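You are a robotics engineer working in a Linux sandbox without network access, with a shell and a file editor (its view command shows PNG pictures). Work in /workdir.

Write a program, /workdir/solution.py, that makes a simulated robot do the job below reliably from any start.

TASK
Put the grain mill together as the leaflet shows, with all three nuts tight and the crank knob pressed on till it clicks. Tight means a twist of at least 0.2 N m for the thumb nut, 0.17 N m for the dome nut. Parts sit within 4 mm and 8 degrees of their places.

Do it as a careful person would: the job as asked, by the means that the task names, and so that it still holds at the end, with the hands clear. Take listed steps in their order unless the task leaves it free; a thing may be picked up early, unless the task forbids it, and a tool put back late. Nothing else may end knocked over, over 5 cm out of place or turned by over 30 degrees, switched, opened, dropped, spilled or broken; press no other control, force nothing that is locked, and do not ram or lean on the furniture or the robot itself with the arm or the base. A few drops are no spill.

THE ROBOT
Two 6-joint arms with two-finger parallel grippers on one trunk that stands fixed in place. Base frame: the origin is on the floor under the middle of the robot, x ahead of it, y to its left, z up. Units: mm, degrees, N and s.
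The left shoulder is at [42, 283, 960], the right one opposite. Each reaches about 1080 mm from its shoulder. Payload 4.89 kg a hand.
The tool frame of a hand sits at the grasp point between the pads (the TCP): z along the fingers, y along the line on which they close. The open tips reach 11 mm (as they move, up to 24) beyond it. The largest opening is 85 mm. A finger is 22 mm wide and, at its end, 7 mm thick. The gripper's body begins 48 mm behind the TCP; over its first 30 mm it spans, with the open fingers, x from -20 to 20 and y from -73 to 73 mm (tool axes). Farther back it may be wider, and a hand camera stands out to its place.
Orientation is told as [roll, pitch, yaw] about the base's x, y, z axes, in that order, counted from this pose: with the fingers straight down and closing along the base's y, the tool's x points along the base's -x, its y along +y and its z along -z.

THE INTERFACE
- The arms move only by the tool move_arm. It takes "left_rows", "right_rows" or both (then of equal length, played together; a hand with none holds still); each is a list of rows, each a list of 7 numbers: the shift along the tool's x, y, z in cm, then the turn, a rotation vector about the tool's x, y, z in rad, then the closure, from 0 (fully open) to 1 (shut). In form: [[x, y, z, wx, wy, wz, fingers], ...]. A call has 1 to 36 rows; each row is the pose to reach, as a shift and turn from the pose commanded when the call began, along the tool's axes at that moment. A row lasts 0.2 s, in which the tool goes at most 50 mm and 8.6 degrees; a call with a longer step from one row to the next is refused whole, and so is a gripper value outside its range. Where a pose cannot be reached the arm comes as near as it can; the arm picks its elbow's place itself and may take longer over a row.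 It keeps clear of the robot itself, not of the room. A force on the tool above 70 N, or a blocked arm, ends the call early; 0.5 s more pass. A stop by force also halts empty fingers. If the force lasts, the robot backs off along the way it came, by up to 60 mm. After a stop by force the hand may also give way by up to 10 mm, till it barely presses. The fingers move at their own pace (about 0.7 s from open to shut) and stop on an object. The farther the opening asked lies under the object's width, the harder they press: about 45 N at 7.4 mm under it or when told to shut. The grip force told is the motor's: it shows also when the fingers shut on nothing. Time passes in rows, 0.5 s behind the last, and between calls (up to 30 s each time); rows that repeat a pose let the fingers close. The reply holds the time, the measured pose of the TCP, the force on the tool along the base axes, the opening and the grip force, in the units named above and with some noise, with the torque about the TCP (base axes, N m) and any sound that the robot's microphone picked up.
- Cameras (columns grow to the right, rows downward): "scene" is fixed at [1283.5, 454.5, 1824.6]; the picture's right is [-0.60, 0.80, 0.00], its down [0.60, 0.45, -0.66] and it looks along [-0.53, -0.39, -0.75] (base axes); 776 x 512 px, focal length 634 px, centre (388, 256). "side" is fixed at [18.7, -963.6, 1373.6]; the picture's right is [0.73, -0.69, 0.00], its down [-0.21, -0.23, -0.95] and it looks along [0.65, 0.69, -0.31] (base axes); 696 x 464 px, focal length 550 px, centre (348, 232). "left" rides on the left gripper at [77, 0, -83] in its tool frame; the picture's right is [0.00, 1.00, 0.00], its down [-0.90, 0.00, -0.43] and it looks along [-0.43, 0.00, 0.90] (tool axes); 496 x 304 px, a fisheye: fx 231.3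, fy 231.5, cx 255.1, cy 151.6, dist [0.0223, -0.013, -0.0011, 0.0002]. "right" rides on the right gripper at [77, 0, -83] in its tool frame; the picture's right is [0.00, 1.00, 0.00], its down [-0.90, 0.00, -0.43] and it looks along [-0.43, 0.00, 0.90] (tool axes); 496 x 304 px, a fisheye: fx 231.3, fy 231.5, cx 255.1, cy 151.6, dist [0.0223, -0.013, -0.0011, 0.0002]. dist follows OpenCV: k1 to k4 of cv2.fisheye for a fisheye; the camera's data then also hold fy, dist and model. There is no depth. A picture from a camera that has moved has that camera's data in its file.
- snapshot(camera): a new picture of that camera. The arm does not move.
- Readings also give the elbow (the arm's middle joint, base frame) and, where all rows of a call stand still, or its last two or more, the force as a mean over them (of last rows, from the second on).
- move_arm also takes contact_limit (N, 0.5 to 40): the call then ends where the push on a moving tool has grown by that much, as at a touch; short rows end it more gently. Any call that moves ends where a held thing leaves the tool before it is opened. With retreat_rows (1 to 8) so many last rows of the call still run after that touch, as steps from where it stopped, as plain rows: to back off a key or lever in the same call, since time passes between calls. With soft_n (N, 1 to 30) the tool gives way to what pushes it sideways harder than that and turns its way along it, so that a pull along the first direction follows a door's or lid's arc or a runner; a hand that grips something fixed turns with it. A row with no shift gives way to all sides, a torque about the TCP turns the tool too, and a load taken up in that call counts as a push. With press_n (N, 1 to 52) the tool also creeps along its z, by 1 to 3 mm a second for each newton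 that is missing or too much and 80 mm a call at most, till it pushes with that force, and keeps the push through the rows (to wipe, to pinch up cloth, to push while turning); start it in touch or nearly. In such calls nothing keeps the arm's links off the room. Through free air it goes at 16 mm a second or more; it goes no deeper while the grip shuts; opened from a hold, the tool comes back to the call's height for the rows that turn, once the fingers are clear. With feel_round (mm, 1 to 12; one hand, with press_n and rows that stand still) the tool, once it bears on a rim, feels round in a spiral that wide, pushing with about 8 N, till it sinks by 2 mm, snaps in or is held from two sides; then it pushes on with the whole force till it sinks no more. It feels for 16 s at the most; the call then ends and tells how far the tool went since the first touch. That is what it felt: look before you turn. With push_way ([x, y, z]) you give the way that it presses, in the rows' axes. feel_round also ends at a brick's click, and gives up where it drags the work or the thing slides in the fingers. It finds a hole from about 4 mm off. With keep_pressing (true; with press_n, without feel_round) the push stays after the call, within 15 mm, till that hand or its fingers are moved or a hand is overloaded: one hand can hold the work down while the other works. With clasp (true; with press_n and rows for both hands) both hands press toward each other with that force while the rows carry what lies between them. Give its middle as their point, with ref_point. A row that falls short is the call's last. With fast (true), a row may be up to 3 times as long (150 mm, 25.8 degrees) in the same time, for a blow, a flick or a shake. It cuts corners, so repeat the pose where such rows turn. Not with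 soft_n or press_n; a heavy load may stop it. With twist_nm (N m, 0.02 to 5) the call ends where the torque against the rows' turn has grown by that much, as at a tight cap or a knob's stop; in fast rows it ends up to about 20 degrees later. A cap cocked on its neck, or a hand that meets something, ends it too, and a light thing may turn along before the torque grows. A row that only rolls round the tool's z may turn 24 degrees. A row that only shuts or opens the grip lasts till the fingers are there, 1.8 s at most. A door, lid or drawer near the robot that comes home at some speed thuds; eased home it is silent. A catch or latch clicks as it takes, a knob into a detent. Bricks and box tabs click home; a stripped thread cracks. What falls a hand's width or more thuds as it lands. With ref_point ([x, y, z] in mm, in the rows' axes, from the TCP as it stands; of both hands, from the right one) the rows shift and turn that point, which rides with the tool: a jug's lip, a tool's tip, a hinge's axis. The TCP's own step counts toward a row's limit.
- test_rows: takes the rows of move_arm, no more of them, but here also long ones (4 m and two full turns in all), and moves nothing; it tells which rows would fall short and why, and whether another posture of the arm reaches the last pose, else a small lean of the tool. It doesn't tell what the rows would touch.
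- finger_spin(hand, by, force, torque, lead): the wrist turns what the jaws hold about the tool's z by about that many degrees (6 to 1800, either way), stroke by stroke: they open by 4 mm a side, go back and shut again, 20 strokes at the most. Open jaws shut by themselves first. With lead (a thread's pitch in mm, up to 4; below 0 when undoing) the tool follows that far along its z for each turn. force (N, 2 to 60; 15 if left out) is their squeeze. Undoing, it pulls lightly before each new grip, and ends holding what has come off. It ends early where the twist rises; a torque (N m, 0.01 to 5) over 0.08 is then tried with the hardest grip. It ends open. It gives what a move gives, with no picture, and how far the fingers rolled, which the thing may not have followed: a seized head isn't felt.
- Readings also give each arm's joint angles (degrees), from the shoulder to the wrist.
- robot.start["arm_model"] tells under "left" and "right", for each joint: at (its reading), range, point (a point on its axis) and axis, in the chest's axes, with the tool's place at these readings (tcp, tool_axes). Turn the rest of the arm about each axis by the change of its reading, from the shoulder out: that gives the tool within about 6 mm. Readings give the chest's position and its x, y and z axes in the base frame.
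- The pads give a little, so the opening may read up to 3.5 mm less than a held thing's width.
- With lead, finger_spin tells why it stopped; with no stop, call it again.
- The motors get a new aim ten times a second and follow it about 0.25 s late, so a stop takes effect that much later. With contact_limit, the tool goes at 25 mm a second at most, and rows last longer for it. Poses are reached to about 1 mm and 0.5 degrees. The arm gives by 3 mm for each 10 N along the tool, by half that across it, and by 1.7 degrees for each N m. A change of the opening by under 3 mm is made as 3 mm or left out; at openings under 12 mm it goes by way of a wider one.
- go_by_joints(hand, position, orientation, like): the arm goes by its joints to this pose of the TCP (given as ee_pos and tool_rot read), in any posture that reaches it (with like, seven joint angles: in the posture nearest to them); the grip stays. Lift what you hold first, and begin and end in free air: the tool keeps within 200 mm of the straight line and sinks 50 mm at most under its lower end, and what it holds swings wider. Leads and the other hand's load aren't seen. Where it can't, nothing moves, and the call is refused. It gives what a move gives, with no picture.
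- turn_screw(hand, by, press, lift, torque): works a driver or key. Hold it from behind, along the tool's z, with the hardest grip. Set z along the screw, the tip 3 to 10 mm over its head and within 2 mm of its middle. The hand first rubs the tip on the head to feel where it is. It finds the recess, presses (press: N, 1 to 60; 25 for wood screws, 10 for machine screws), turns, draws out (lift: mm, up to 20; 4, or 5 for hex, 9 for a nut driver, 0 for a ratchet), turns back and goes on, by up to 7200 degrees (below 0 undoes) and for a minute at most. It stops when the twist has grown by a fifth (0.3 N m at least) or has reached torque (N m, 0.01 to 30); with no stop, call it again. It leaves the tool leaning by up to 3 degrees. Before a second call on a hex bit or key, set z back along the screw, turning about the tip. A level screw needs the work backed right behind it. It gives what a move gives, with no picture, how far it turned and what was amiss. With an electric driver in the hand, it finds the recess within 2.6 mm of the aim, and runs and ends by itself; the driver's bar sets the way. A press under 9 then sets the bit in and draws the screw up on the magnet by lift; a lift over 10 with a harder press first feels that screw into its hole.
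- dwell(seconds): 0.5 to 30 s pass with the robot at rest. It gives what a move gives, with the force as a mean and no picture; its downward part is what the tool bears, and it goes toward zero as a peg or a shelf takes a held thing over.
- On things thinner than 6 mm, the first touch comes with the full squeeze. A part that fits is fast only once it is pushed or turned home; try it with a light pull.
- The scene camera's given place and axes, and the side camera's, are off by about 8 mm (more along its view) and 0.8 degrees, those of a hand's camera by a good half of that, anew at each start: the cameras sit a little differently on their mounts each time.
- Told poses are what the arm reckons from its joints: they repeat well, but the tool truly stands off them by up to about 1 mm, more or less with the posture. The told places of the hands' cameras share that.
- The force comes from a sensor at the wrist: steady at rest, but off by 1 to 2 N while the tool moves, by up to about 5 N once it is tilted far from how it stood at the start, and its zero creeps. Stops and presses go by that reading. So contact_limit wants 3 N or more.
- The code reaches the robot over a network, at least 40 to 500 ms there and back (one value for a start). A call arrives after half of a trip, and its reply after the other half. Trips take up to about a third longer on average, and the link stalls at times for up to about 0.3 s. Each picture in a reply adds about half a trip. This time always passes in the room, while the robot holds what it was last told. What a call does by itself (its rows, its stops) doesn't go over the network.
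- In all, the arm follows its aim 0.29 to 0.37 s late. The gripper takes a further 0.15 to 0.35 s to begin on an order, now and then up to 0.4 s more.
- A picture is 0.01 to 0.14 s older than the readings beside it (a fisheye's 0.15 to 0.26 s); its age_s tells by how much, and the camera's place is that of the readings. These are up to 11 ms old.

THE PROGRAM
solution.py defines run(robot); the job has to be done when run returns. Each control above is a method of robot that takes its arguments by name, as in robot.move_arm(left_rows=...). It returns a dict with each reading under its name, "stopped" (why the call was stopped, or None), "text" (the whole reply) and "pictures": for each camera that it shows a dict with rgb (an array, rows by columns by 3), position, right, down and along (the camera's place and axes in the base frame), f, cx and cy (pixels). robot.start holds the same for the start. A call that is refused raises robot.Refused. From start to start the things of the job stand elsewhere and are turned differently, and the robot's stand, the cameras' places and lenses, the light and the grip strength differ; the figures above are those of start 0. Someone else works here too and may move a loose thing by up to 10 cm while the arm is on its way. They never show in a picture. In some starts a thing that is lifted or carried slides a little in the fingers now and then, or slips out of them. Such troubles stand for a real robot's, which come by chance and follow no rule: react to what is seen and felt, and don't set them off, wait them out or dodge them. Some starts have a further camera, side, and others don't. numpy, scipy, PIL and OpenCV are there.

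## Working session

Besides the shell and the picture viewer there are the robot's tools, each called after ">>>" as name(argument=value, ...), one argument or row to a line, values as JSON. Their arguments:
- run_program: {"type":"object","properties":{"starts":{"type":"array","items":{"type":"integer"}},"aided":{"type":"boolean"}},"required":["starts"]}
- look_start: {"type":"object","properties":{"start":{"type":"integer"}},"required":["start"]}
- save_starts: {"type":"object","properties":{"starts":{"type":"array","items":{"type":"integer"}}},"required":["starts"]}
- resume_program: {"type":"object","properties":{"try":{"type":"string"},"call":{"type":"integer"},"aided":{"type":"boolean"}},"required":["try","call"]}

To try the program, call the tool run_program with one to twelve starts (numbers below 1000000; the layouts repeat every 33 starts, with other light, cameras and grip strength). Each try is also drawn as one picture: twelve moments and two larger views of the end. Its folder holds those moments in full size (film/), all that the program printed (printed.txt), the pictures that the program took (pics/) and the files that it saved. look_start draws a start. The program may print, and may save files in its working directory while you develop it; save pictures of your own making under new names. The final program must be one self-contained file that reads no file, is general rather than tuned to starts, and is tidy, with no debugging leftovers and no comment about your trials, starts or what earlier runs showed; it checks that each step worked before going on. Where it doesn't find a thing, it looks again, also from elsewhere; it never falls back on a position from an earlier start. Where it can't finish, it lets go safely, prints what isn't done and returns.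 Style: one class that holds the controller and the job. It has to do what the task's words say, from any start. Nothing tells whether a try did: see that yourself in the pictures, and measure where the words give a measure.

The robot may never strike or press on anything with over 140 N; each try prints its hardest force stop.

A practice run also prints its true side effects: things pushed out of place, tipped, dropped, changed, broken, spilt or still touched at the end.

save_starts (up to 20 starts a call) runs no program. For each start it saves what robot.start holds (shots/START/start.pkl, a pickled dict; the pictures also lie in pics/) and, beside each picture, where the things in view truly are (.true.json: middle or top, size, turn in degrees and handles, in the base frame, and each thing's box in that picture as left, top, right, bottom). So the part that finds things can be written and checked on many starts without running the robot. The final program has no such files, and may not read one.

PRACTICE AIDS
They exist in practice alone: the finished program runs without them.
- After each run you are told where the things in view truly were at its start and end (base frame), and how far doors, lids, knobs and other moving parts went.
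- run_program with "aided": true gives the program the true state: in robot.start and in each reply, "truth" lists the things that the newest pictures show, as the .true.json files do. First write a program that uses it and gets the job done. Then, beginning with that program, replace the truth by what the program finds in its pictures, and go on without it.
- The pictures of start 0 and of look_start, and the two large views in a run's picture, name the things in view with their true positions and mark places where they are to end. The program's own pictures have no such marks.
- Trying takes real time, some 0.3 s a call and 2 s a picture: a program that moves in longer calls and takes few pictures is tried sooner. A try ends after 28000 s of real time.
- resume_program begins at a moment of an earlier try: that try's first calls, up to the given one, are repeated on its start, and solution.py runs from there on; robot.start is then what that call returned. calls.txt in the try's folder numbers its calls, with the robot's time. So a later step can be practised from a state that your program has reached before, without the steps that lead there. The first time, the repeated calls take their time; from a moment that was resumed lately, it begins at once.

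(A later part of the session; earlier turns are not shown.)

```bash
cd /workdir && cat src/g_handle.py
```

```text
    # ------------------------------------------------------------ taking and setting down

    def still_there(self, plan):
        """Looks at a part from just over its grip and corrects the plan; tells whether the part shows where it was."""
        part = plan.part
        before, after = sights_of(part.views), sights_of([self.look(plan.hand)])
        scene = self.scene([part.name])
        pose = self.keyed(part, refit(part.look, part.pose, before + after, scene).pose)
        if edge_score(part.shape, pose, after) < 0.4 * edge_score(part.shape, pose, before):
            return False
        afloat = hover_height(part.shape, pose, scene.ground)
        pose = raised(pose, -afloat * (abs(afloat) < 2))
        plan.start, part.pose = compose(compose(pose, inverse(part.pose)), plan.start), pose
        return True

    def reach_for(self, part, planner):
        """Brings an open hand over a part that is still where it was seen; gives the plan for the grip, if there is one."""
        doubted, perched, part.perched = None, part.perched, False
        for _ in range(4):
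            plan = part.pose is not None and planner(part)
            if not perched:
                self.locate(part, plan and plan.hand)
                plan = planner(part)
            if not plan:
                return None
            self.park(OTHER[plan.hand])
            self.closure[plan.hand] = closure_for(plan.grip.width + plan.play)
            self.travel({plan.hand: backed_off(compose(plan.start, plan.grip.pose), 40)}, rest=3)
            if perched or self.still_there(plan) or doubted is not None and np.linalg.norm(doubted - part.pose[0]) < 3:
                return plan
            doubted = part.pose[0]
        raise Trouble(f"the {part.name} does not stay in its place")

    def grasp(self, plan):
        """Goes down onto a part from over its grip and takes it up."""
        part, hand, take = plan.part, plan.hand, compose(plan.start, plan.grip.pose)
        self.glide({hand: take}, 5, contact_limit=8)
        if self.miss(hand, take) < 4:
            self.set_jaws([hand], 0)
        if self.miss(hand, take) > 4 or abs(self.opening(hand) - plan.grip.width) > 3.5:
            part.misses.append(take[1])
            raise Trouble(f"the grip on the {part.name} missed")
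        planned = inverse(plan.grip.pose)
        pose = compose(inverse(self.pose(hand)), plan.start)[0] * [1, 0, 1] + planned[0] * [0, 1, 0], planned[1]
        self.held[hand] = Record(part=part, pose=pose, gripped=pose, width=self.opening(hand), drop=plan.grip.drop,
                                 origin=plan.start)
        self.shift(hand, 36 * UP, 8, rest=0)

    def make_room(self, part):
        """Moves a part that cannot be taken straight to its seat, or else what is next to it, to a free place."""
        loose = [other for other in self.parts.values() if other.seat is None and other.pose is not None
                 and other.name not in ("body", "spindle") and np.linalg.norm(other.pose[0] - part.pose[0]) < 110]
        for other in sorted(loose, key=lambda other: np.linalg.norm(other.pose[0] - part.pose[0])):
            plan = self.plan_move(other) and self.reach_for(other, self.plan_move)
            if plan:
                self.grasp(plan)
                self.held[plan.hand].origin = plan.goal
                self.let_go(plan.hand)
                other.views, other.misses = [], []
                return
        raise Trouble(f"there is no room to grip the {part.name}")

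    def pick(self, part):
        """Takes a part up, so that it can go into its seat; gives the hand that holds it."""
        for _ in range(4):
            plan = self.reach_for(part, self.plan_step)
            if plan:
                self.grasp(plan)
                return plan.hand
            self.make_room(part)
        raise Trouble(f"the {part.name} cannot be gripped")

    def holding_at(self, hand, pose, height=0.0):
        """The tool pose that holds the part so high over a pose."""
        return raised(compose(pose, inverse(self.held[hand].pose)), height)

    def descend(self, hand, goal, gates, lowest):
        """Lets the held part down over a goal till it touches, slowly at the gates; tells how high it then is."""
        heights = np.arange(self.held_pose(hand)[0][2] - goal[0][2], lowest - 1, -1.0)
        if len(heights) > 1:
            slow = (abs(heights[1:, None] - gates).min(1) < 4) | (heights[1:] < lowest + 10)
            positions, matrix = self.holding_at(hand, goal, heights)
            way = positions, np.array([matrix] * len(heights)), np.where(slow, 1.3, 5)
            self.play(self.paced({hand: way}, 1), contact_limit=5)
        return self.held_pose(hand)[0][2] - goal[0][2]

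    def release(self, hand):
        hold, pose = self.held[hand], self.held_pose(hand)
        self.held[hand], hold.part.pose = None, pose
        self.set_jaws([hand], max(hold.width + 9, 14))

    def let_go(self, hand):
        """Puts what a hand holds back where it was taken, or takes the fingers off what they grip."""
        hold = self.held[hand]
        if hold:
            self.travel({hand: self.holding_at(hand, hold.origin, 36)})
            self.descend(hand, hold.origin, vec(30, 12), -4)
            self.release(hand)
        elif self.closure[hand] == 1 and self.opening(hand) > 2:
            self.set_jaws([hand], self.opening(hand) + 9)

    # ------------------------------------------------------------ putting parts in

    def best_spin(self, hand, step):
        """How to turn the held part in its seat, so that the hand has room and reach."""
        hold = self.held[hand]
        kind = hold.part.kind
        puts = self.holding_at(hand, spun([self.seat_of(step)], kind.fits), hold.drop)
        score = self.rate(hand, puts, (hold.width, hold.width + 8), self.blocks(), step.rise + 2)
        score -= abs(arm_posture(hand, puts).roll - self.wrist(hand)) / 120
        if score.max() == -np.inf:
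            raise Trouble(f"the {step.name} cannot be put in from this grip")
        return kind.fits[score.argmax()]

    def peer_past(self, hand, step, goal):
        """Looks at a seat with the held part drawn aside, from over everything that the mill could put in the way."""
        over, balls = self.holding_at(hand, goal, step.gates.max()), self.held[hand].part.kind.balls
        away = unit(over[1][:, 0] * [-1, -1, 0])
        aside = over[0] + away * (20 + (balls[:, 3] - balls[:, :3] @ goal[1].T @ away).max()), over[1]
        centres, radii = hand_balls(hand, aside, self.tool_balls(hand))
        least = max(lift_needed(self.blocks(), centres, radii + 12), 0)
        for lift in (max(COUNTER + 205 - (centres[:, 2] - radii).min(), least), least):
            if self.route(hand, raised(aside, lift)):
                self.travel({hand: raised(aside, lift)}, rest=3)
                return [self.look(hand)]
        return self.inspect(hand, [point_of(self.parts[step.on].pose, step.mouth)], 220)

    def aim_at_seat(self, hand, step):
        """Brings the held part over its seat and measures both; gives the pose that it is to take."""
        spin = placed(yaw=self.best_spin(hand, step))
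        views = self.peer_past(hand, step, compose(self.seat_of(step), spin))
        goal = compose(self.measure_seat(step, views), spin)
        self.travel({hand: self.holding_at(hand, goal, step.rise)}, rest=3)
        goal = compose(self.measure_seat(step, views + [self.look(hand)]), spin)
        self.settle(hand, self.holding_at(hand, goal, step.rise))
        return goal

    def wiggle(self, hand):
        """Twists the held part to and fro under a light push, till its square drops in."""
        start = self.held_pose(hand)
        for first, last in ((0, 48), (48, -48), (-48, 0)):
            now = self.held_pose(hand)[0], start[1]
            angles = np.linspace(first, last, abs(last - first) // 4 + 1)[1:]
            self.bear_along(hand, 3, self.holding_at(hand, spun([now], angles)))
            if start[0][2] - self.held_pose(hand)[0][2] > 3:
                return

    def circle_in(self, hand):
        """Slides the held part round in widening circles under a light push, till it sinks."""
        top = self.pose(hand)[0][2]
        for radius in (1.6, 2.5, 3.4, 4.3):
            position, matrix = self.aim[hand]
            ring = position + np.vstack([circle(radius, 0, int(8 * radius)), np.zeros((2, 3))])
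            self.bear_along(hand, 3.5, (ring, np.array([matrix] * len(ring))))
            if top - self.pose(hand)[0][2] > 2.2:
                return

    def is_caught(self, hand, shake):
        """Tells whether the held nut sits on its thread, which keeps it from going sideways."""
        middle, places = self.aim[hand], []
        for across in (shake, -shake, 0):
            goal = middle[0] + across * unit(vec(1, 1, 0)) + 0.8 * UP, middle[1]
            self.glide({hand: goal}, 3, rest=2)
            self.aim[hand] = goal
            places.append(self.pose(hand)[0][:2])
        return np.linalg.norm(places[0] - places[1]) < 2 * shake - 2

    def work_in(self, hand, step, goal):
        """Lowers the held part into its seat, feeling for the way where it catches; tells whether it got there."""
        drop, last, stuck = self.held[hand].drop, step.gates.min(), np.inf
        for _ in range(len(step.gates) + 2):
            height = self.descend(hand, goal, step.gates, drop - 3 if drop else -6)
            jammed = height > stuck - 1.5
            if step.name in THREADS:
                if height < last + 2 and self.is_caught(hand, THREADS[step.name].shake):
                    return True
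            elif height < last - (2 if jammed else 3.5):
                if height > drop + 4:
                    self.press(hand, 7, 8)
                return self.held_pose(hand)[0][2] - goal[0][2] < drop + 12
            if jammed:
                return False
            stuck = height
            if step.keyed and height < last + 3:
                self.wiggle(hand)
            else:
                self.circle_in(hand)
            position, matrix = self.held_pose(hand)
            goal = np.append(position[:2], goal[0][2]), rot_z(yaw_of(matrix))
        return False

    def put_in(self, name):
        """Takes a part and sets it in its seat."""
        step, part = STEPS[name], self.parts[name]
        hand = self.pick(part)
        for _ in range(3):
            goal = self.aim_at_seat(hand, step)
            if self.work_in(hand, step, goal):
                self.release(hand)
                seat = compose(inverse(self.body.pose), self.seat_of(step))
                self.seat(part, placed(*seat[0], yaw_of(self.body.pose[1].T @ part.pose[1])))
                return
            self.glide({hand: raised(self.aim[hand], goal[0][2] + step.rise - self.held_pose(hand)[0][2])}, 8)
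        raise Trouble(f"the {name} does not go into its seat")

    # ------------------------------------------------------------ moving the mill

    @staticmethod
    def spare_reach(pose):
        """How much reach upright hands have to spare over the nuts and the knob of a mill that stands so."""
        spots = carried(pose, np.array([[POST, 0, 248], [-POST, 0, 248], [0, 0, 290], [PIN, 0, 305]]))
        return np.max([reach_margin(hand, (spots, np.broadcast_to(DOWN, spots.shape + (3,)))) for hand in SIDE], 0).min(-1)

    def site_score(self, sites):
        """Rates places for the body, as far as there is a lack of reach over its nuts or of room round it."""
        outline = carried(sites, self.body.kind.balls[self.body.kind.balls[:, 2] == 0, :3])
        small = [each for name in LONG_PARTS + SMALL_PARTS if self.parts[name].pose is not None
                 for each in part_blocks(self.parts[name].kind, self.parts[name].pose)]
        room, elbow_room = (block_offsets(blocks, outline)[0].min((-2, -1), initial=99)
                            for blocks in (self.blocks(without=["body"])[1:], np.reshape(small, (-1, 8))))
        return Record(reach=self.spare_reach(sites), room=room, elbow_room=elbow_room)

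    def best_site(self):
        """A free place between the boards where the nuts are in reach and the opening faces the robot."""
        board = self.fixtures["small board"][0]
        places = np.array([(board[0] + x, board[1] + y, COUNTER) for x in range(-65, 40, 5) for y in range(190, 280, 5)])
        site = self.site_score((places, np.broadcast_to(rot_z(-90), (len(places), 3, 3))))
        score = (1.5 * np.minimum(site.reach, 14) + 3 * np.minimum(site.room, 9) + np.minimum(site.elbow_room, 58)
                 - np.linalg.norm(places - self.body.pose[0], axis=1) / 10)
        return places[score.argmax()], rot_z(-90)

    def carry_mill(self, goal):
        """Lifts the body by its two posts, a hand on each, and sets it down a quarter turn at most from how it was."""
        start = self.body.pose
        share, spin = np.linspace(0, 1, 12), wrap(yaw_of(goal[1]) - yaw_of(start[1]))
        way = start[0] + np.outer(share, (goal[0] - start[0]) * [1, 1, 0]), start[1] @ rot_z(spin * share)
        balls = self.body.kind.balls
        lift = np.clip(lift_needed(self.blocks(without=["body"])[1:], carried(way, balls[:, :3]), balls[:, 3]).max(), 0, 60) + 10
        grips, backs = {}, {}
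        for hand, side in SIDE.items():
            matrix = rot_z(180 + 115 * side) @ rot_y(-40) @ DOWN
            posts = carried(way, vec(side * POST * np.sign(way[1][6, 1, 0]), 0, 172)[None])[:, 0]
            grips[hand] = posts - matrix[:, 2] * (tip_reach(8) - 12), matrix
            backs[hand] = 15 * UP - 40 * matrix[:, 2]
            self.closure[hand] = closure_for(32)
        self.travel({hand: (places[0] + backs[hand], matrix) for hand, (places, matrix) in grips.items()})
        if not self.glide({hand: (places[0], matrix) for hand, (places, matrix) in grips.items()}, 5, contact_limit=8):
            self.set_jaws(SIDE, 0)
        if all(abs(self.opening(hand) - 8) < 3 for hand in SIDE):
            self.glide({hand: raised(self.aim[hand], lift) for hand in SIDE}, 8)
            self.play(self.paced({hand: (places + lift * UP, np.array([matrix] * len(places)), 8)
                                  for hand, (places, matrix) in grips.items()}, 1))
            self.glide({hand: (places[-1] - 1.5 * UP, matrix) for hand, (places, matrix) in grips.items()}, 2.5)
            self.set_mill((way[0][-1], way[1][-1]))
        self.set_jaws(SIDE, 32)
        self.glide({hand: (self.aim[hand][0] + backs[hand], self.aim[hand][1]) for hand in SIDE})

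    def site_mill(self):
        """Turns and moves the body where its nuts would be out of reach, its opening faces away or it crowds the parts."""
        for moves in range(5):
            spin, site = wrap(-90 - yaw_of(self.body.pose[1])), self.site_score(self.body.pose)
            if abs(spin) < 30 and site.reach > 4 and (moves or site.elbow_room > 45):
                return
            goal = self.best_site()
            self.carry_mill(goal if abs(spin) < 105 else (goal[0], self.body.pose[1] @ rot_z(90 * np.sign(spin))))
            self.look_at(self.body)
        raise Trouble("the body could not be brought into reach")
```

```bash
cd /workdir && cat src/h_job.py && cat src/x_dev.py src/y_exp.py src/y_full.py
```

```text
    # ------------------------------------------------------------ nuts

    def upright_hand(self, point):
        return max(SIDE, key=lambda hand: reach_margin(hand, (point + 50 * UP, DOWN)))

    def hover_over(self, hand, part, opening, roll):
        """Brings an upright hand over a round part of the mill; gives the middle of the part's foot."""
        self.closure[hand] = closure_for(opening)
        self.travel({hand: upright(hand, part.pose[0] + (part.kind.height + 15) * UP, part.kind.width, roll)}, rest=3)
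        views = [self.look(hand)]
        self.measure_mill(views)
        return np.append(self.measure(part, views, FIRM).pose[0][:2], part.pose[0][2])

    def come_onto(self, hand, nut, roll=-155):
        """Sets the open fingers round a nut."""
        foot = self.hover_over(hand, nut, nut.kind.width + 9, roll)
        grip = upright(hand, foot + 4 * UP, nut.kind.width, roll)
        self.glide({hand: (np.append(grip[0][:2], self.aim[hand][0][2]), grip[1])}, 10)
        self.glide({hand: grip}, 4, contact_limit=8)
        if self.miss(hand, grip) > 4:
            raise Trouble(f"the fingers did not get round the {nut.name}")

    def stroke(self, hand, nut, angle, step, twist):
        """Takes a new grip on a nut and turns it; tells whether the twist was reached."""
        wide = closure_for(nut.kind.width + 9)
        back = -155 - self.wrist(hand)
        rows = [[0, 0, 0, 0, 0, np.radians(each), wide] for each in np.linspace(0, back, int(abs(back) / 23) + 2)]
        self.closure[hand] = 1.0
        self.command("move_arm", **{hand + "_rows": rows + [rows[-1], rows[-1][:6] + [1.0]]})
        self.track_aim(hand)
        if abs(self.opening(hand) - nut.kind.width) > 3.5:
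            raise Trouble(f"the {nut.name} is not between the fingers")
        thread, start = THREADS[nut.name], self.wrist(hand)
        stopped = self.roll(hand, angle, step, thread.pitch, twist_nm=twist)
        height = nut.seat[0][2] - thread.pitch * (self.wrist(hand) - start) / 360
        self.seat(nut, placed(*nut.seat[0][:2], max(height, thread.home)))
        return "torque" in (stopped or "")

    def run_down(self, hand, nut):
        """Spins a nut down its thread till it bears."""
        thread = THREADS[nut.name]
        for _ in range(int(360 / 315 * (nut.seat[0][2] - thread.home) / thread.pitch) + 4):
            if self.stroke(hand, nut, 315, 22, 0.16) and nut.seat[0][2] < thread.home + 1.5:
                break
        self.seat(nut, placed(*nut.seat[0][:2], thread.home))

    def touch_top(self, hand, top, opening):
        """Brings the fingertips from straight above onto a point; tells how high over it they touch."""
        self.set_jaws([hand], opening)
        self.glide({hand: (top + (tip_reach(opening) + 7) * UP, self.aim[hand][1])}, 10)
        if not self.shift(hand, -13 * UP, 1.3, contact_limit=4):
            raise Trouble("the fingertips touched nothing")
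        return self.pose(hand)[0][2] - tip_reach(opening) - top[2]

    def press_tight(self, hand, nut):
        """Turns a nut on a little with the fingertips pressing on its top; gives the greatest twist felt."""
        thread, felt = THREADS[nut.name], 0
        top = np.append(self.aim[hand][0][:2], nut.pose[0][2] + thread.bearing)
        self.set_jaws([hand], nut.kind.width + 9)
        self.glide({hand: (top + 38 * UP, self.aim[hand][1])}, 8)
        self.roll(hand, -20 - self.wrist(hand), 22)
        self.command("dwell", seconds=0.5)
        idle = self.state[hand + "_moment"][2]
        self.touch_top(hand, top, thread.opening)
        self.press(hand, 50, 6, keep_pressing=True)
        for _ in range(4):
            if felt < thread.twist:
                self.roll(hand, 9, 2.5, press_n=50, keep_pressing=True)
                felt = max(felt, self.state[hand + "_moment"][2] - idle)
        self.shift(hand, 20 * UP, 6)
        self.track_aim(hand)
        return felt

    def tighten(self, hand, nut):
        """Twists a nut tight from above, as a grip on its sides slips too early."""
        thread, felt = THREADS[nut.name], 0
        for _ in range(4):
            felt = max(felt, self.press_tight(hand, nut))
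            if felt > thread.twist:
                return
        if felt < thread.tight:
            raise Trouble(f"the {nut.name} is not tight")

    def screw_on(self, name, tighten):
        """Runs a thumb nut down, and tightens it if that is asked."""
        nut = self.parts[name]
        hand = self.upright_hand(nut.pose[0])
        self.park(OTHER[hand])
        self.come_onto(hand, nut)
        self.run_down(hand, nut)
        if tighten:
            self.tighten(hand, nut)
        self.let_go(hand)

    def block_crank(self, hand):
        """Puts shut fingers into the crank's way, so that the spindle cannot turn along; gives where it will rest."""
        bearings = SIDE[hand] * 110 + np.arange(-45.0, 46, 5)
        matrices = rot_z(bearings) @ rot_y(45) @ rot_z(180) @ DOWN
        poses = self.body.pose[0] + apply(rot_z(bearings), vec(86, 0, 203)) - tip_reach(0) * matrices[:, :, 2], matrices
        free = abs(wrap(bearings - yaw_of(self.parts["crank"].pose[1]))) > 30
        score = self.rate(hand, poses, (0,), self.blocks(), 40, free) - abs(bearings - SIDE[hand] * 110) / 30
        if score.max() == -np.inf:
            raise Trouble("the crank cannot be held")
        self.closure[hand] = 1.0
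        self.travel({hand: (poses[0][score.argmax()], matrices[score.argmax()])})
        return bearings[score.argmax()] + 17

    def find_crank(self):
        crank, nut = self.parts["crank"], self.parts["dome nut"]
        views = self.inspect(self.nearest_hand(nut.pose[0]), [nut.pose[0]] * 2, 190, without=["dome nut"])
        self.measure_mill(views)
        self.measure_spin(crank, views, range(0, 360, 6))

    def screw_on_dome_nut(self):
        nut, crank = self.parts["dome nut"], self.parts["crank"]
        hand = self.upright_hand(nut.pose[0])
        self.find_crank()
        self.park(hand)
        rest = self.block_crank(OTHER[hand])
        self.come_onto(hand, nut)
        self.run_down(hand, nut)
        self.tighten(hand, nut)
        self.let_go(hand)
        self.seat(crank, placed(*crank.seat[0], rest - yaw_of(self.body.pose[1])))
        self.park(OTHER[hand])
        self.find_crank()

    # ------------------------------------------------------------ crank, knob and tray

    def press_knob(self):
        """Presses the knob onto its pin till it clicks."""
        knob = self.parts["knob"]
        hand = self.upright_hand(knob.pose[0])
        self.park(OTHER[hand])
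        top = self.hover_over(hand, knob, 40, 0) + knob.kind.height * UP
        height = self.touch_top(hand, top, 0)
        clicked = False
        for force in (28, 42):
            if not clicked:
                self.press(hand, force, 10)
                clicked = "heard" in self.state["text"]
        self.shift(hand, 14 * UP, 8)
        self.track_aim(hand)
        if not clicked and min(height, self.touch_top(hand, top, 0)) > -1.3:
            raise Trouble("the knob did not click")
        self.seat(knob, compose(self.parts["crank"].seat, placed(PIN, 0, 8)))
        self.closure[hand] = closure_for(40)

    def set_crank(self):
        """Turns the crank by its nut till it points as the leaflet shows."""
        crank, nut, knob = (self.parts[name] for name in ("crank", "dome nut", "knob"))
        for _ in range(4):
            off = yaw_of(crank.seat[1])
            if abs(off) < 3:
                return
            hand = self.upright_hand(nut.pose[0])
            self.park(OTHER[hand])
            self.come_onto(hand, nut, -off / 2)
            self.set_jaws([hand], 0)
            self.roll(hand, off, 8)
            self.let_go(hand)
            self.seat(crank, placed(*crank.seat[0]))
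            knob.seat = knob.pose = None
            self.shift(hand, 50 * UP)
            self.find_crank()
            self.seat(knob, compose(crank.seat, placed(PIN, 0, 8)))
        self.undone.append("the crank does not point as in the leaflet")

    def slide_tray_in(self):
        """Takes the tray by a wall and slides it into the body as far as the fingers allow."""
        step, tray = STEPS["tray"], self.parts["tray"]
        hand = self.pick(tray)

        def move(across, depth, up, pace, **options):
            """Goes to a place in the body's frame; tells how far in the tray is there."""
            self.glide({hand: self.holding_at(hand, compose(self.body.pose, placed(across, depth, 11.4 + up)))}, pace, **options)
            return seen_from(self.body.pose, self.held_pose(hand)[0])[1]

        for _ in range(3):
            views = []
            for height in (70, 11.4):
                self.travel({hand: self.holding_at(hand, compose(self.body.pose, placed(0, -166, height)))}, rest=3)
                views.append(self.look(hand))
                self.measure_mill(views)
            for across, up in ((0, 0), (0, 1.2), (0, -1.2), (2, 0), (-2, 0), (2, 1.5), (-2, 1.5), (2, -1.5), (-2, -1.5)):
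                move(across, -158, up, 10)
                if move(across, -138, up, 1.5, contact_limit=5) < -142:
                    continue
                if any(move(across, step.seat[0][1], up, 3, contact_limit=limit) > -92 for limit in (6, 6, 8)):
                    self.release(hand)
                    self.seat(tray, placed(0, seen_from(self.body.pose, tray.pose[0])[1], 10))
                    return
            move(0, -166, 0, 8)
        raise Trouble("the tray does not go into the body")

    def push_tray_home(self):
        """Pushes the tray in by its knob with shut fingertips."""
        tray, inward = self.parts["tray"], self.body.pose[1][:, 1]
        matrices = np.array([self.body.pose[1] @ rot_z(-90) @ rot_y(45) @ rot_z(spin) @ DOWN for spin in (0, 180)])
        poses = point_of(tray.pose, (0, -100, 13)) - tip_reach(0) * matrices[:, :, 2], matrices
        scores = {hand: self.rate(hand, poses, (0,), self.blocks(), 40) - np.linalg.norm(self.aim[hand][0] - poses[0][0]) / 200
                  for hand in SIDE}
        hand = max(SIDE, key=lambda hand: scores[hand].max())
        self.park(OTHER[hand])
        self.closure[hand] = 1.0
        start = poses[0][scores[hand].argmax()], matrices[scores[hand].argmax()]
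        self.travel({hand: start})
        way = 15.7 + TRAY_HOME[0][1] - tray.seat[0][1]
        for length, pace in ((way - 8, 4), (way + 6, 1.3)):
            self.glide({hand: (start[0] + length * inward, start[1])}, pace, contact_limit=6)
        short = way - (self.pose(hand)[0] - start[0]) @ inward
        self.shift(hand, -25 * inward, 10)
        self.seat(tray, compose(TRAY_HOME, placed(y=-short * (short > 3))))
        self.closure[hand] = closure_for(40)
        if short > 3:
            raise Trouble("the tray is not home")

    # ------------------------------------------------------------ the job

    def attempt(self, action, *arguments):
        """Does a piece of the job, starting it afresh when something goes wrong."""
        for left in (3, 2, 1, 0):
            try:
                if self.mill_lost:
                    self.find_mill_again()
                return action(*arguments)
            except (Trouble, self.robot.Refused) as trouble:
                print(trouble)
                self.come_clear()
                if not left:
                    raise Trouble(str(trouble)) from trouble

    def come_clear(self):
        for hand in SIDE:
            for _ in range(2):
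                try:
                    self.let_go(hand)
                    self.park(hand)
                    break
                except (Trouble, self.robot.Refused) as trouble:
                    print(trouble)

    def mount_part(self, name):
        """Puts a part in, unless it is in already, and checks that it sits."""
        part = self.parts[name]
        if part.seat is None:
            self.put_in(name)
        if name == "crank":
            self.seat(part, (part.seat[0], rot_z(yaw_of(part.seat[1])) @ rot_y(6)))
        views = self.check_seat(part)
        if name == "runner stone":
            self.measure_spin(part, views, range(0, 90, 9), (vec(0, 0, 22), 9))

    def mount_thumb_nut(self, name, tighten):
        self.mount_part(name)
        self.screw_on(name, tighten)
        self.check_seat(self.parts[name])

    def mount_dome_nut(self):
        self.mount_part("dome nut")
        self.screw_on_dome_nut()
        self.check_seat(self.parts["dome nut"])

    def mount_knob(self):
        self.mount_part("knob")
        self.press_knob()

    def mount_tray(self):
        if self.parts["tray"].seat is None:
            self.slide_tray_in()
        self.push_tray_home()
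        self.check_seat(self.parts["tray"])

    def pieces(self):
        """The job in the leaflet's order: what each piece does, and how."""
        def mount(*names):
            return [(f"fit the {name}", self.mount_part, name) for name in names]

        return [("find the parts", self.take_stock), ("find the body's opening", self.find_front),
                ("set the body right", self.site_mill),
                *mount("bed stone", "spring", "runner stone", "spindle", "feed cone", "casing", "hopper", "bridge"),
                ("run the first thumb nut down", self.mount_thumb_nut, "first thumb nut", False),
                ("tighten the second thumb nut", self.mount_thumb_nut, "second thumb nut", True),
                ("tighten the first thumb nut", self.mount_thumb_nut, "first thumb nut", True),
                *mount("bushing", "collar", "crank"),
                ("tighten the dome nut", self.mount_dome_nut), ("press the knob on", self.mount_knob),
                ("set the crank", self.set_crank), ("slide the tray in", self.mount_tray)]

    def run(self):
        pieces = self.pieces()
        try:
            while pieces:
                self.attempt(*pieces[0][1:])
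                pieces.pop(0)
        except Trouble:
            self.undone += [piece[0] for piece in pieces]
        self.come_clear()
        print("Not done: " + "; ".join(self.undone) if self.undone else "The mill is put together.")


# ======================= DEV ONLY =======================
import pickle, time, os, traceback
TRUTH_NAMES = {'mill body':'body','mill spring':'spring','mill spindle':'spindle','stone casing':'casing','grain hopper':'hopper','mill bridge':'bridge','bronze bushing':'bushing','nylon collar':'collar','mill crank':'crank','flour tray':'tray','crank knob':'knob'}
def r1(v,d=1): return np.round(np.asarray(v,float),d).tolist()
class Dev(MillJob):
    calls=0; out=None; trace=[]; metas=[]; seen={}; piece=0; saved=0; depth=0
    def __init__(self, robot, closure=None):
        if 'left_ee_pos' not in robot.start or robot.start.get('time_s',1)>0:
            st=dict(robot.dwell(seconds=.5)); st['pictures']={h:robot.snapshot(camera=h)['pictures'][h] for h in SIDE}; self.calls=3
            class Proxy:
                start=st
                def __getattr__(s,k): return getattr(real,k)
            real,robot=robot,Proxy()
        super().__init__(robot); self.closure.update(closure or {})
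    def note(self,*a):
        if Dev.out is None: Dev.out=open('log.txt','w')
        print(f"#{self.calls} t{self.state['time_s']:.0f}",*a,file=Dev.out,flush=True)
    def command(self, control, **a):
        try:
            return super().command(control, **a)
        except self.robot.Refused as e:
            self.note('REFUSED',e); raise
        finally:
            self.calls+=1; s=self.state
            self.trace.append((self.calls,control,a,{k:v for k,v in s.items() if k not in('pictures','truth')}))
            hs=[h for h in SIDE if h+'_rows' in a]; opts={k:v for k,v in a.items() if 'rows' not in k and k!='push_way'}
            ex=self.extra()
            if opts or s['stopped'] or ex:
                for h in hs:
                    where=seen_from(self.body.pose,self.held_pose(h)[0] if self.held[h] else self.pose(h)[0]) if self.body.pose else self.pose(h)[0]
                    self.note('    ',h[0],opts,r1(where),'F',r1(s[h+'_force']),'Mz',s[h+'_moment'][2],'op',s[h+'_opening'],s[h+'_grasp_force'],'q',round(s[h+'_joint angles'][-1]),(s['stopped'] or '').split(';')[0].replace('stopped in row','STOP').replace(' hand): the force on the tool changed by as much as was asked',')')[:90],ex)
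    def extra(self):
        return ' | '.join(l for l in self.state['text'].split('\n') if l.strip() and not any(l.startswith(k) for k in('time','left','right','chest','stopped')))[:200]
    def truth(self, r):
        out={}
        for t in r['truth'] if isinstance(r['truth'],list) else r['truth']['things']:
            n=TRUTH_NAMES.get(t['name'],t['name'])
            if n=='thumb nut': n='second thumb nut' if 'first thumb nut' in out else 'first thumb nut'
            out[n]=t
        return out
    def snapshot(self, hand):
        r=self.robot.snapshot(camera=hand); self.calls+=1; picture=r['pictures'][hand]
        v=new_view(picture, compose(told_eye(picture), inverse(self.told_mount[hand])), self.opening(hand))
        T=self.truth(r) if r.get('truth') else {}; self.seen.update(T); v.call=self.calls; h=self.held[hand]
        self.metas.append(dict(call=self.calls,hand=hand,lens=v.lens,tool=v.tool,opening=v.opening,truth=T,mount=self.mount.get(hand),piece=self.piece,
                               held=h and (h.part.name,h.pose),poses={n:(p.pose,p.seat) for n,p in self.parts.items()}))
        return v
    def err(self,name,pose):
        ts=[t for n,t in self.seen.items() if PART_KINDS.get(n)==PART_KINDS[name]]
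        if not ts or pose is None: return ''
        c=point_of(pose,self.parts[name].shape.centre); t=min(ts,key=lambda t:np.linalg.norm(vec(*t['centre'])-c))
        return f"err {r1(c-t['centre'])} tilt {slant(pose[1]):.0f}/{t['tilt']} yaw {yaw_of(pose[1]):.0f}/{t['yaw']:.0f}"
    def gauge(self, hold, view, mount):
        old=hold.gripped; super().gauge(hold,view,mount); c=hold.part.shape.centre
        self.note('  gauge' if hold.gripped is old else '  gauge SLID',r1(point_of(hold.pose,c)-point_of(old,c)),r1(turn_of(hold.pose[1]@old[1].T)),f'{hold.score:.2f}',self.err(hold.part.name,compose(view.tool,hold.pose)))
    def confirm(self, part, hand):
        ok=super().confirm(part,hand)
        self.note(' confirm',part.name,ok,len(part.views),f'{match_score(part.shape,part.pose,sights_of(part.views)):.2f}',self.err(part.name,part.pose)); return ok
    def hunt(self, part, last, attempt):
        super().hunt(part,last,attempt); self.note(' HUNT',part.name,attempt,self.err(part.name,part.pose))
    def reach_for(self, part, planner):
        p=super().reach_for(part,planner)
        self.note(' plan',planner.__name__,*(p and (p.hand,f'{p.score:.1f} cost {p.grip.cost:.1f} play {p.play} tilt {slant(compose(p.start,p.grip.pose)[1]@DOWN):.0f} drop {p.grip.drop}',self.err(part.name,part.pose)) or ['NONE'])); return p
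    def is_caught(self,hand,shake):
        r=super().is_caught(hand,shake); a,b=[t[3] for t in self.trace[-3:-1]]
        self.note('  caught',r,r1(np.linalg.norm(vec(*a[hand+'_ee_pos'])-b[hand+'_ee_pos'])),'of',2*shake,'dF',r1(vec(*a[hand+'_force'])-b[hand+'_force'])); return r
    def press_tight(self,hand,nut):
        r=super().press_tight(hand,nut); self.note('  felt',nut.name,round(r,2)); return r
    def still_there(self,plan):
        r=super().still_there(plan)
        if not r: self.note('  NOT THERE')
        return r
    def measure(self, part, views, slack, focus=None, spread=3, start=None):
        f=super().measure(part,views,slack,focus,spread,start)
        if spread==3 and (start is None or part is self.body or slack[0]==2.5):
            d=compose(inverse(part.pose),f.pose); self.note('  meas',part.name,'focus' if focus else '',len(views),f'{f.score:.2f}',r1(d[0]),r1(turn_of(d[1])),self.err(part.name,f.pose))
        return f
    def measure_spin(self, part, *a):
        super().measure_spin(part,*a); self.note(' spin',part.name,round(yaw_of(part.seat[1]),1),self.err(part.name,part.pose))
    def take_stock(self):
        super().take_stock()
        for n,p in self.parts.items(): self.note(' stock',n,p.pose is not None and r1(p.pose[0],0),self.err(n,p.pose))
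    def come_clear(self):
        self.note('!!!! CLEAR',traceback.format_exc(limit=0).strip()[-150:]); super().come_clear()
    def attempt(self, action, *a):
        self.note('==',self.piece,action.__name__,*a,f'cpu {time.process_time():.0f}')
        super().attempt(action,*a); self.piece+=1; self.save()
    def save(self):
        d={k:v for k,v in self.__dict__.items() if k not in('robot','state','parts','body','held')}
        d['poses']={n:(p.pose,p.seat) for n,p in self.parts.items()}
        pickle.dump(d,open(f'state_{self.piece}.pkl','wb')); self.note('   saved',self.piece,'at call',self.calls)
    def load(self, run, piece):
        import glob
        d=pickle.load(open(glob.glob(f'/workdir/runs/{run}*')[0]+f'/state_{piece}.pkl','rb'))
        for n,(pose,seat) in d.pop('poses').items(): self.parts[n].pose,self.parts[n].seat=pose,seat
        self.__dict__.update(d); self.skip=piece
    skip=0; until=99
    def pieces(self): return super().pieces()[self.skip:self.until]
    def dump(self):
        pickle.dump(self.metas,open('metas.pkl','wb')); pickle.dump(self.trace,open('trace.pkl','wb'))
def run(robot):
    j=Dev(robot); j.load('029_start12',17)
    try:
        j.attempt(j.mount_thumb_nut,'first thumb nut',True); j.piece-=1
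        j.run()
    finally: j.dump()
def run(robot):
    j=Dev(robot)
    try: j.run()
    finally: j.dump()
```

```bash
cd /workdir && cat src/e_motion.py
```

```text
class Trouble(Exception):
    """A step did not work out."""


class MillJob:
    """Controls the arms and works through the leaflet."""

    def __init__(self, robot):
        self.robot = robot
        self.state = robot.start
        self.closure = {hand: closure_for(self.opening(hand)) for hand in SIDE}
        self.aim = {hand: self.pose(hand) for hand in SIDE}
        self.aim_age = {hand: 1 for hand in SIDE}
        self.held = {hand: None for hand in SIDE}
        self.trail = {hand: [] for hand in SIDE}
        self.idle_force = {hand: 0.0 for hand in SIDE}
        self.told_mount = {hand: compose(inverse(self.pose(hand)), told_eye(robot.start["pictures"][hand])) for hand in SIDE}
        self.mount = {}
        self.parts = {name: Record(name=name, kind=KINDS[kind], look=LOOKS[kind], shape=SHAPES[kind], pose=None, seat=None,
                                   lost_at=None, perched=False, views=[], misses=[]) for name, kind in PART_KINDS.items()}
        self.body = self.parts["body"]
        self.fixtures = {}
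        self.mill_lost = False
        self.undone = []

    # ------------------------------------------------------------ readings and moves

    def command(self, control, **arguments):
        """Makes a call and tells why it was stopped; a held part that is gone is trouble."""
        self.state = getattr(self.robot, control)(**arguments)
        for hand, hold in self.held.items():
            if hold and self.opening(hand) < hold.width - min(hold.width / 2, 9):
                hold.part.pose, hold.part.lost_at, hold.part.views = None, self.held_pose(hand)[0], []
                self.held[hand] = None
                for each in SIDE:
                    self.track_aim(each)
                raise Trouble(f"the {hold.part.name} slipped out of the fingers")
        return self.state["stopped"]

    def pose(self, hand):
        angles = self.state[hand + "_tool_rot"]
        return vec(*self.state[hand + "_ee_pos"]), Rotation.from_euler("xyz", angles, degrees=True).as_matrix() @ DOWN

    def opening(self, hand):
        return self.state[hand + "_opening"]

    def force(self, hand):
        return vec(*self.state[hand + "_force"])

    def wrist(self, hand):
        return arm_posture(hand, self.aim[hand]).roll

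    def held_pose(self, hand):
        return compose(self.pose(hand), self.held[hand].pose)

    def track_aim(self, hand, aim=None):
        """Keeps the pose that a hand is told to hold, from which its next rows count.

        The joints stick a little, so the readings scatter round that pose and are averaged into it."""
        position, matrix = self.pose(hand)
        if aim is None or self.miss(hand, aim) > 3:
            self.aim[hand], self.aim_age[hand] = (position, matrix), 1
            return False
        self.aim_age[hand] = min(self.aim_age[hand] + 1, 5)
        gain = 1 / self.aim_age[hand]
        self.aim[hand] = aim[0] + gain * (position - aim[0]), aim[1] @ turn(gain * turn_of(aim[1].T @ matrix))
        return True

    def play(self, paths, **options):
        """Sends each hand along its stack of poses, a row for each; tells why it was stopped."""
        done, total = 0, len(next(iter(paths.values()))[0])
        while done < total:
            rows = {}
            for hand, (positions, matrices) in paths.items():
                shift, matrix = compose(inverse(self.aim[hand]), (positions[done:done + 36], matrices[done:done + 36]))
                rows[hand] = np.column_stack([shift / 10, np.radians(turn_of(matrix)),
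                                              np.full(len(shift), self.closure[hand])])
            if any(np.linalg.norm(row[0, :3]) > 4.95 or np.linalg.norm(row[0, 3:6]) > 0.149 for row in rows.values()):
                return "fell short"
            wide = np.max([np.linalg.norm(row[:, 3:6], axis=1) for row in rows.values()], axis=0) > 2.9
            count = int(wide.argmax()) if wide.any() else len(wide)
            stopped = self.command("move_arm", **{hand + "_rows": row[:count].tolist() for hand, row in rows.items()},
                                   **options)
            done += count
            for hand, (positions, matrices) in paths.items():
                last = done - 1
                if stopped:
                    last = np.linalg.norm(positions - self.pose(hand)[0], axis=1).argmin()
                    way = unit(positions[-1] - self.aim[hand][0])
                    self.track_aim(hand, (positions[last] + way * (way @ (self.pose(hand)[0] - positions[last])),
                                          matrices[last]))
                else:
                    self.track_aim(hand, (positions[last], matrices[last]))
            if stopped:
                return stopped
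        return None

    @staticmethod
    def paced(ways, rest):
        """Turns ways (positions, matrices, mm per row) into rows that start and end gently."""
        clocks = {}
        for hand, (positions, matrices, pace) in ways.items():
            angles = np.linalg.norm(turn_of(np.swapaxes(matrices[:-1], 1, 2) @ matrices[1:]), axis=1)
            costs = np.maximum(np.linalg.norm(np.diff(positions, axis=0), axis=1) / pace, angles / 7.5)
            clocks[hand] = np.append(0, np.cumsum(costs + 1e-6))
        longest = max(clock[-1] for clock in clocks.values())
        if longest < 1:
            speeds = [1] + [0] * rest
        else:
            speeds = [0.5] + [1] * int(np.ceil(longest - 1.2)) + [0.5, 0.2] + [0] * rest
        share = np.cumsum(speeds) / np.sum(speeds)
        paths = {}
        for hand, (positions, matrices, _) in ways.items():
            place = np.interp(share * clocks[hand][-1], clocks[hand], np.arange(len(positions)))
            index = np.minimum(place.astype(int), len(positions) - 2)
            part = (place - index)[:, None]
            step = turn_of(np.swapaxes(matrices[index], 1, 2) @ matrices[index + 1])
            paths[hand] = (positions[index] + part * (positions[index + 1] - positions[index]),
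                           matrices[index] @ turn(part * step))
        return paths

    def glide(self, goals, pace=25.0, rest=1, **options):
        """Moves the hands on straight lines, at pace mm per row."""
        ways = {hand: (np.array([self.aim[hand][0], goal[0]]), np.array([self.aim[hand][1], goal[1]]), pace)
                for hand, goal in goals.items()}
        return self.play(self.paced(ways, rest), **options)

    def shift(self, hand, by, pace=25.0, **options):
        position, matrix = self.aim[hand]
        return self.glide({hand: (position + by, matrix)}, pace, **options)

    def miss(self, hand, goal):
        position, matrix = self.pose(hand)
        return np.linalg.norm(position - goal[0]) + np.linalg.norm(turn_of(matrix.T @ goal[1]))

    def settle(self, hand, goal):
        """Takes out what a long move leaves between a hand and its goal."""
        if self.miss(hand, goal) > 1.4:
            self.glide({hand: goal}, 10)

    def set_jaws(self, hands, opening):
        self.closure.update({hand: closure_for(opening) for hand in hands})
        self.command("move_arm", **{hand + "_rows": [[0] * 6 + [self.closure[hand]]] * 2 for hand in hands})

    def roll(self, hand, angle, step, pitch=0.0, **options):
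        """Rolls the tool about its z, by step degrees a row, following a thread of this pitch."""
        angles = np.linspace(0, angle, int(abs(angle) / step) + 2)[1:]
        rows = [[0, 0, pitch * each / 3600, 0, 0, np.radians(each), self.closure[hand]] for each in angles]
        stopped = self.command("move_arm", **{hand + "_rows": rows}, **options)
        self.track_aim(hand)
        return stopped

    def press(self, hand, force, rows, **options):
        """Pushes straight down with a steady force."""
        self.bear_along(hand, force, (np.array([self.aim[hand][0]] * rows), np.array([self.aim[hand][1]] * rows)), **options)

    def bear_along(self, hand, force, poses, **options):
        """Follows level poses while pushing straight down; the wrist's sensor reads some force in free air, too."""
        self.play({hand: poses}, press_n=float(np.clip(force + self.idle_force[hand], 1, 52)),
                  push_way=(-self.aim[hand][1].T @ UP).tolist(), **options)
        self.aim[hand] = raised(self.aim[hand], self.pose(hand)[0][2] - self.aim[hand][0][2])

    # ------------------------------------------------------------ free travel

    def blocks(self, without=()):
        """Everything that stands in the hands' way."""
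        held = [hold.part.name for hold in self.held.values() if hold]
        blocks = [COUNTER_BLOCK] + [each for name, pose in self.fixtures.items() for each in part_blocks(FIXTURES[name], pose)]
        for part in self.parts.values():
            if part.pose is not None and part.name not in held and part.name not in without:
                blocks += part_blocks(part.kind, part.pose)
        return np.array(blocks)

    def tool_balls(self, hand):
        """The gripper as it is now, and what it holds."""
        hold = self.held[hand]
        balls = gripper_balls(np.clip(self.opening(hand), 0, FULL_OPENING))
        if hold:
            return np.vstack([balls, np.column_stack([carried(hold.pose, hold.part.kind.balls[:, :3]),
                                                      hold.part.kind.balls[:, 3]])])
        return np.vstack([balls, gripper_balls(FULL_OPENING * (1 - self.closure[hand]))])

    def leg(self, hand, start, goal):
        """A way from pose to pose over everything between, upright at both ends; None if out of reach."""
        (yaw, tilt), (end_yaw, end_tilt) = split_turn(start[1] @ DOWN), split_turn(goal[1] @ DOWN)
        blocks, balls = self.blocks(), self.tool_balls(hand)
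        length = np.linalg.norm((goal[0] - start[0])[:2])
        for spin in sorted(wrap(end_yaw - yaw) + vec(0, 360, -360), key=abs):
            effort = length + 2 * abs(spin) + 2 * np.linalg.norm(end_tilt - tilt)
            share = np.linspace(0, 1, int(effort / 10) + 2)
            matrices = turn(tilt + np.outer(share, end_tilt - tilt)) @ rot_z(yaw + share * spin) @ DOWN
            positions = start[0] + np.outer(share, goal[0] - start[0])
            roll = arm_posture(hand, (positions, matrices)).roll
            if abs(np.diff(roll)).max() > 90:
                continue
            centres, radii = hand_balls(hand, (positions, matrices), balls)
            for margin in (28, 18, 10, 5):
                heights = positions[:, 2] + np.maximum(lift_needed(blocks, centres, radii + margin), 0)
                heights = (heights - effort * abs(share[:, None] - share)).max(1)
                heights = np.minimum(np.maximum.accumulate(heights), np.maximum.accumulate(heights[::-1])[::-1])
                way = np.column_stack([positions[:, :2], heights])
                if reach_margin(hand, (way, matrices)).min() > min(reach_margin(hand, start), 0) - 3:
                    pace = np.concatenate([[22], np.full(len(share) - 1, 42 if margin > 15 else 20), [22]])
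                    return np.vstack([start[0], way, goal[0]]), np.concatenate([[start[1]], matrices, [goal[1]]]), pace
        return None

    def route(self, hand, goal):
        """A way to the goal: direct, or else by a pose that the hand came from or by a neutral one."""
        way = self.leg(hand, self.aim[hand], goal)
        for via in [*self.trail[hand][:-3:-1], (vec(520, 120 * SIDE[hand], 1200), DOWN)]:
            first = way is None and self.leg(hand, self.aim[hand], via)
            second = first and self.leg(hand, via, goal)
            if second:
                way = [np.concatenate([a, b[skip:]]) for a, b, skip in zip(first, second, (1, 1, 0))]
        return way

    def travel(self, goals, rest=1):
        """Brings the hands to their goals through free air."""
        for _ in range(3):
            ways = {hand: self.route(hand, goal) for hand, goal in goals.items()}
            if any(way is None for way in ways.values()):
                raise Trouble("no free way to a pose")
            for hand in goals:
                self.trail[hand].append(self.aim[hand])
            stopped = self.play(self.paced(ways, rest))
            if stopped and stopped != "fell short" and "left the tool" not in stopped:
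                raise Trouble("stopped on the way: " + stopped)
            if all(self.miss(hand, goal) < 9 for hand, goal in goals.items()):
                return
        raise Trouble("a pose was not reached")

    def park(self, hand):
        if self.miss(hand, PARKED[hand]) > 30:
            self.travel({hand: PARKED[hand]}, rest=0)

    # ------------------------------------------------------------ planning grips

    def room(self, hand, poses, openings, blocks):
        """Least distance between the gripper and the blocks; the tips may come 4 mm nearer."""
        balls = [gripper_balls(opening) for opening in openings]
        for ball in balls:
            ball[:12, 3] -= 4
        centres, radii = hand_balls(hand, poses, np.vstack(balls))
        blocks = blocks[block_offsets(blocks, poses[0].mean(0))[0] < 330]
        return np.concatenate([gaps(blocks, centres[k:k + 64], radii).min(-1) for k in range(0, len(centres), 64)])

    def rate(self, hand, poses, openings, blocks, rise, allowed=True):
        """Scores tool poses by the room round the gripper and the reach up to rise over them."""
        reach = np.minimum(reach_margin(hand, poses), reach_margin(hand, raised(poses, rise)))
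        score = np.full(len(reach), -np.inf)
        fine = (reach > 0) & (abs(poses[1][:, 2, 1]) < 0.45) & (poses[1][:, 2, 2] < 0.1) & allowed
        if fine.any():
            room = self.room(hand, (poses[0][fine], poses[1][fine]), openings, blocks)
            score[fine] = np.where(room > 2, 7 - 60 / np.clip(room, 1, 12) - 120 / np.minimum(reach[fine] + 10, 60), -np.inf)
        return score

    def seat_of(self, step):
        return compose(self.parts[step.on].pose, step.seat)

    def plan_grip(self, part, goals, rise, grips):
        """The best hand, grip and goal to take a part from where it lies, coming in from rise over the goal."""
        kind, best = part.kind, None
        blocks = self.blocks(without=[part.name])
        pose = levelled(part.pose) if kind.round else part.pose
        starts = spun([pose, compose(pose, (kind.height * UP, DOWN))] if kind.reversible else [pose], kind.spins)
        for grip, hand, play in product(sorted(grips, key=lambda grip: grip.cost), SIDE, (kind.play, 7)):
            cost = grip.cost + (kind.play - play) / 2
            if best and best.score > -cost:
                continue
            takes, puts = compose(starts, grip.pose), compose(raised(goals, grip.drop), grip.pose)
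            take = self.rate(hand, takes, (grip.width, grip.width + play), blocks, 50) - strain(takes[1])
            if take.max() == -np.inf:
                continue
            for matrix in part.misses:
                take -= 15 * (np.einsum("nij,ij->n", takes[1], matrix) > 2.8)
            put = self.rate(hand, puts, (grip.width, grip.width + 8), blocks, rise)
            roll = arm_posture(hand, takes).roll[:, None], arm_posture(hand, puts).roll
            score = take[:, None] + put - cost - (abs(roll[0] - roll[1]) + abs(roll[0]) / 2) / 120
            i, j = np.unravel_index(score.argmax(), score.shape)
            if score[i, j] > (best.score if best else -np.inf):
                best = Record(part=part, score=score[i, j], hand=hand, grip=grip, play=play,
                              start=(starts[0][i], starts[1][i]), goal=(goals[0][j], goals[1][j]))
        return best

    def plan_step(self, part):
        step = STEPS[part.name]
        return self.plan_grip(part, spun([self.seat_of(step)], part.kind.fits), step.rise + 2, part.kind.grips)

    def free_places(self, part):
        """A few flat places near a part with much room round them."""
        board, blocks = self.fixtures["small board"][0], self.blocks(without=[part.name])
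        spots = board + np.stack(np.meshgrid(np.arange(-70, 41, 10), np.arange(-240, 800, 10), [0]), -1).reshape(-1, 3)
        ring = spots[:, None] + circle(min(part.shape.size / 2 + 12, 45), 0, 8)
        floors = np.where(block_offsets(blocks, ring)[0] < 0, blocks[:, -1], 0).max(-1)
        spots[:, 2] = floors.max(1)
        room = np.where(blocks[:, -1] > spots[:, 2:] + 0.1, block_offsets(blocks, spots)[0], 99).min(1) - part.shape.size / 2
        fine = (spots[:, 2] < MAT + 2) & (np.ptp(floors, axis=1) < 1) & (room > 12)
        score = np.where(fine, np.minimum(room, 45) - np.linalg.norm(spots - part.pose[0], axis=1) / 25, -np.inf)
        places = []
        while len(places) < 3 and score.max() > -np.inf:
            places.append(spots[score.argmax()])
            score[np.linalg.norm(spots - places[-1], axis=1) < 90] = -np.inf
        return places

    def plan_move(self, part):
        """A grip that takes a part to a free place, upright or else lying, from where it can go to its seat."""
        kind, places, step = part.kind, self.free_places(part), STEPS[part.name]
        due = step.on == "body" or self.parts[step.on].seat is not None
        attitudes = [([np.eye(3)], kind.spins)] if kind.round else [(yaws(30), [0])]
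        if kind.round and kind.spare_grips:
            attitudes.append((yaws(45, 271, 90) @ rot_y(90), (0, 180)))
        for matrices, spins in attitudes:
            goals = [(place + resting_offset(part.shape, matrix), matrix) for place in places for matrix in matrices]
            goals = [goal for goal in goals if not due or self.plan_step(Record(**{**vars(part), "pose": goal}))]
            plan = goals and self.plan_grip(part, spun(goals, spins), 40, [*kind.grips, *kind.spare_grips])
            if plan:
                return plan
        return None
```

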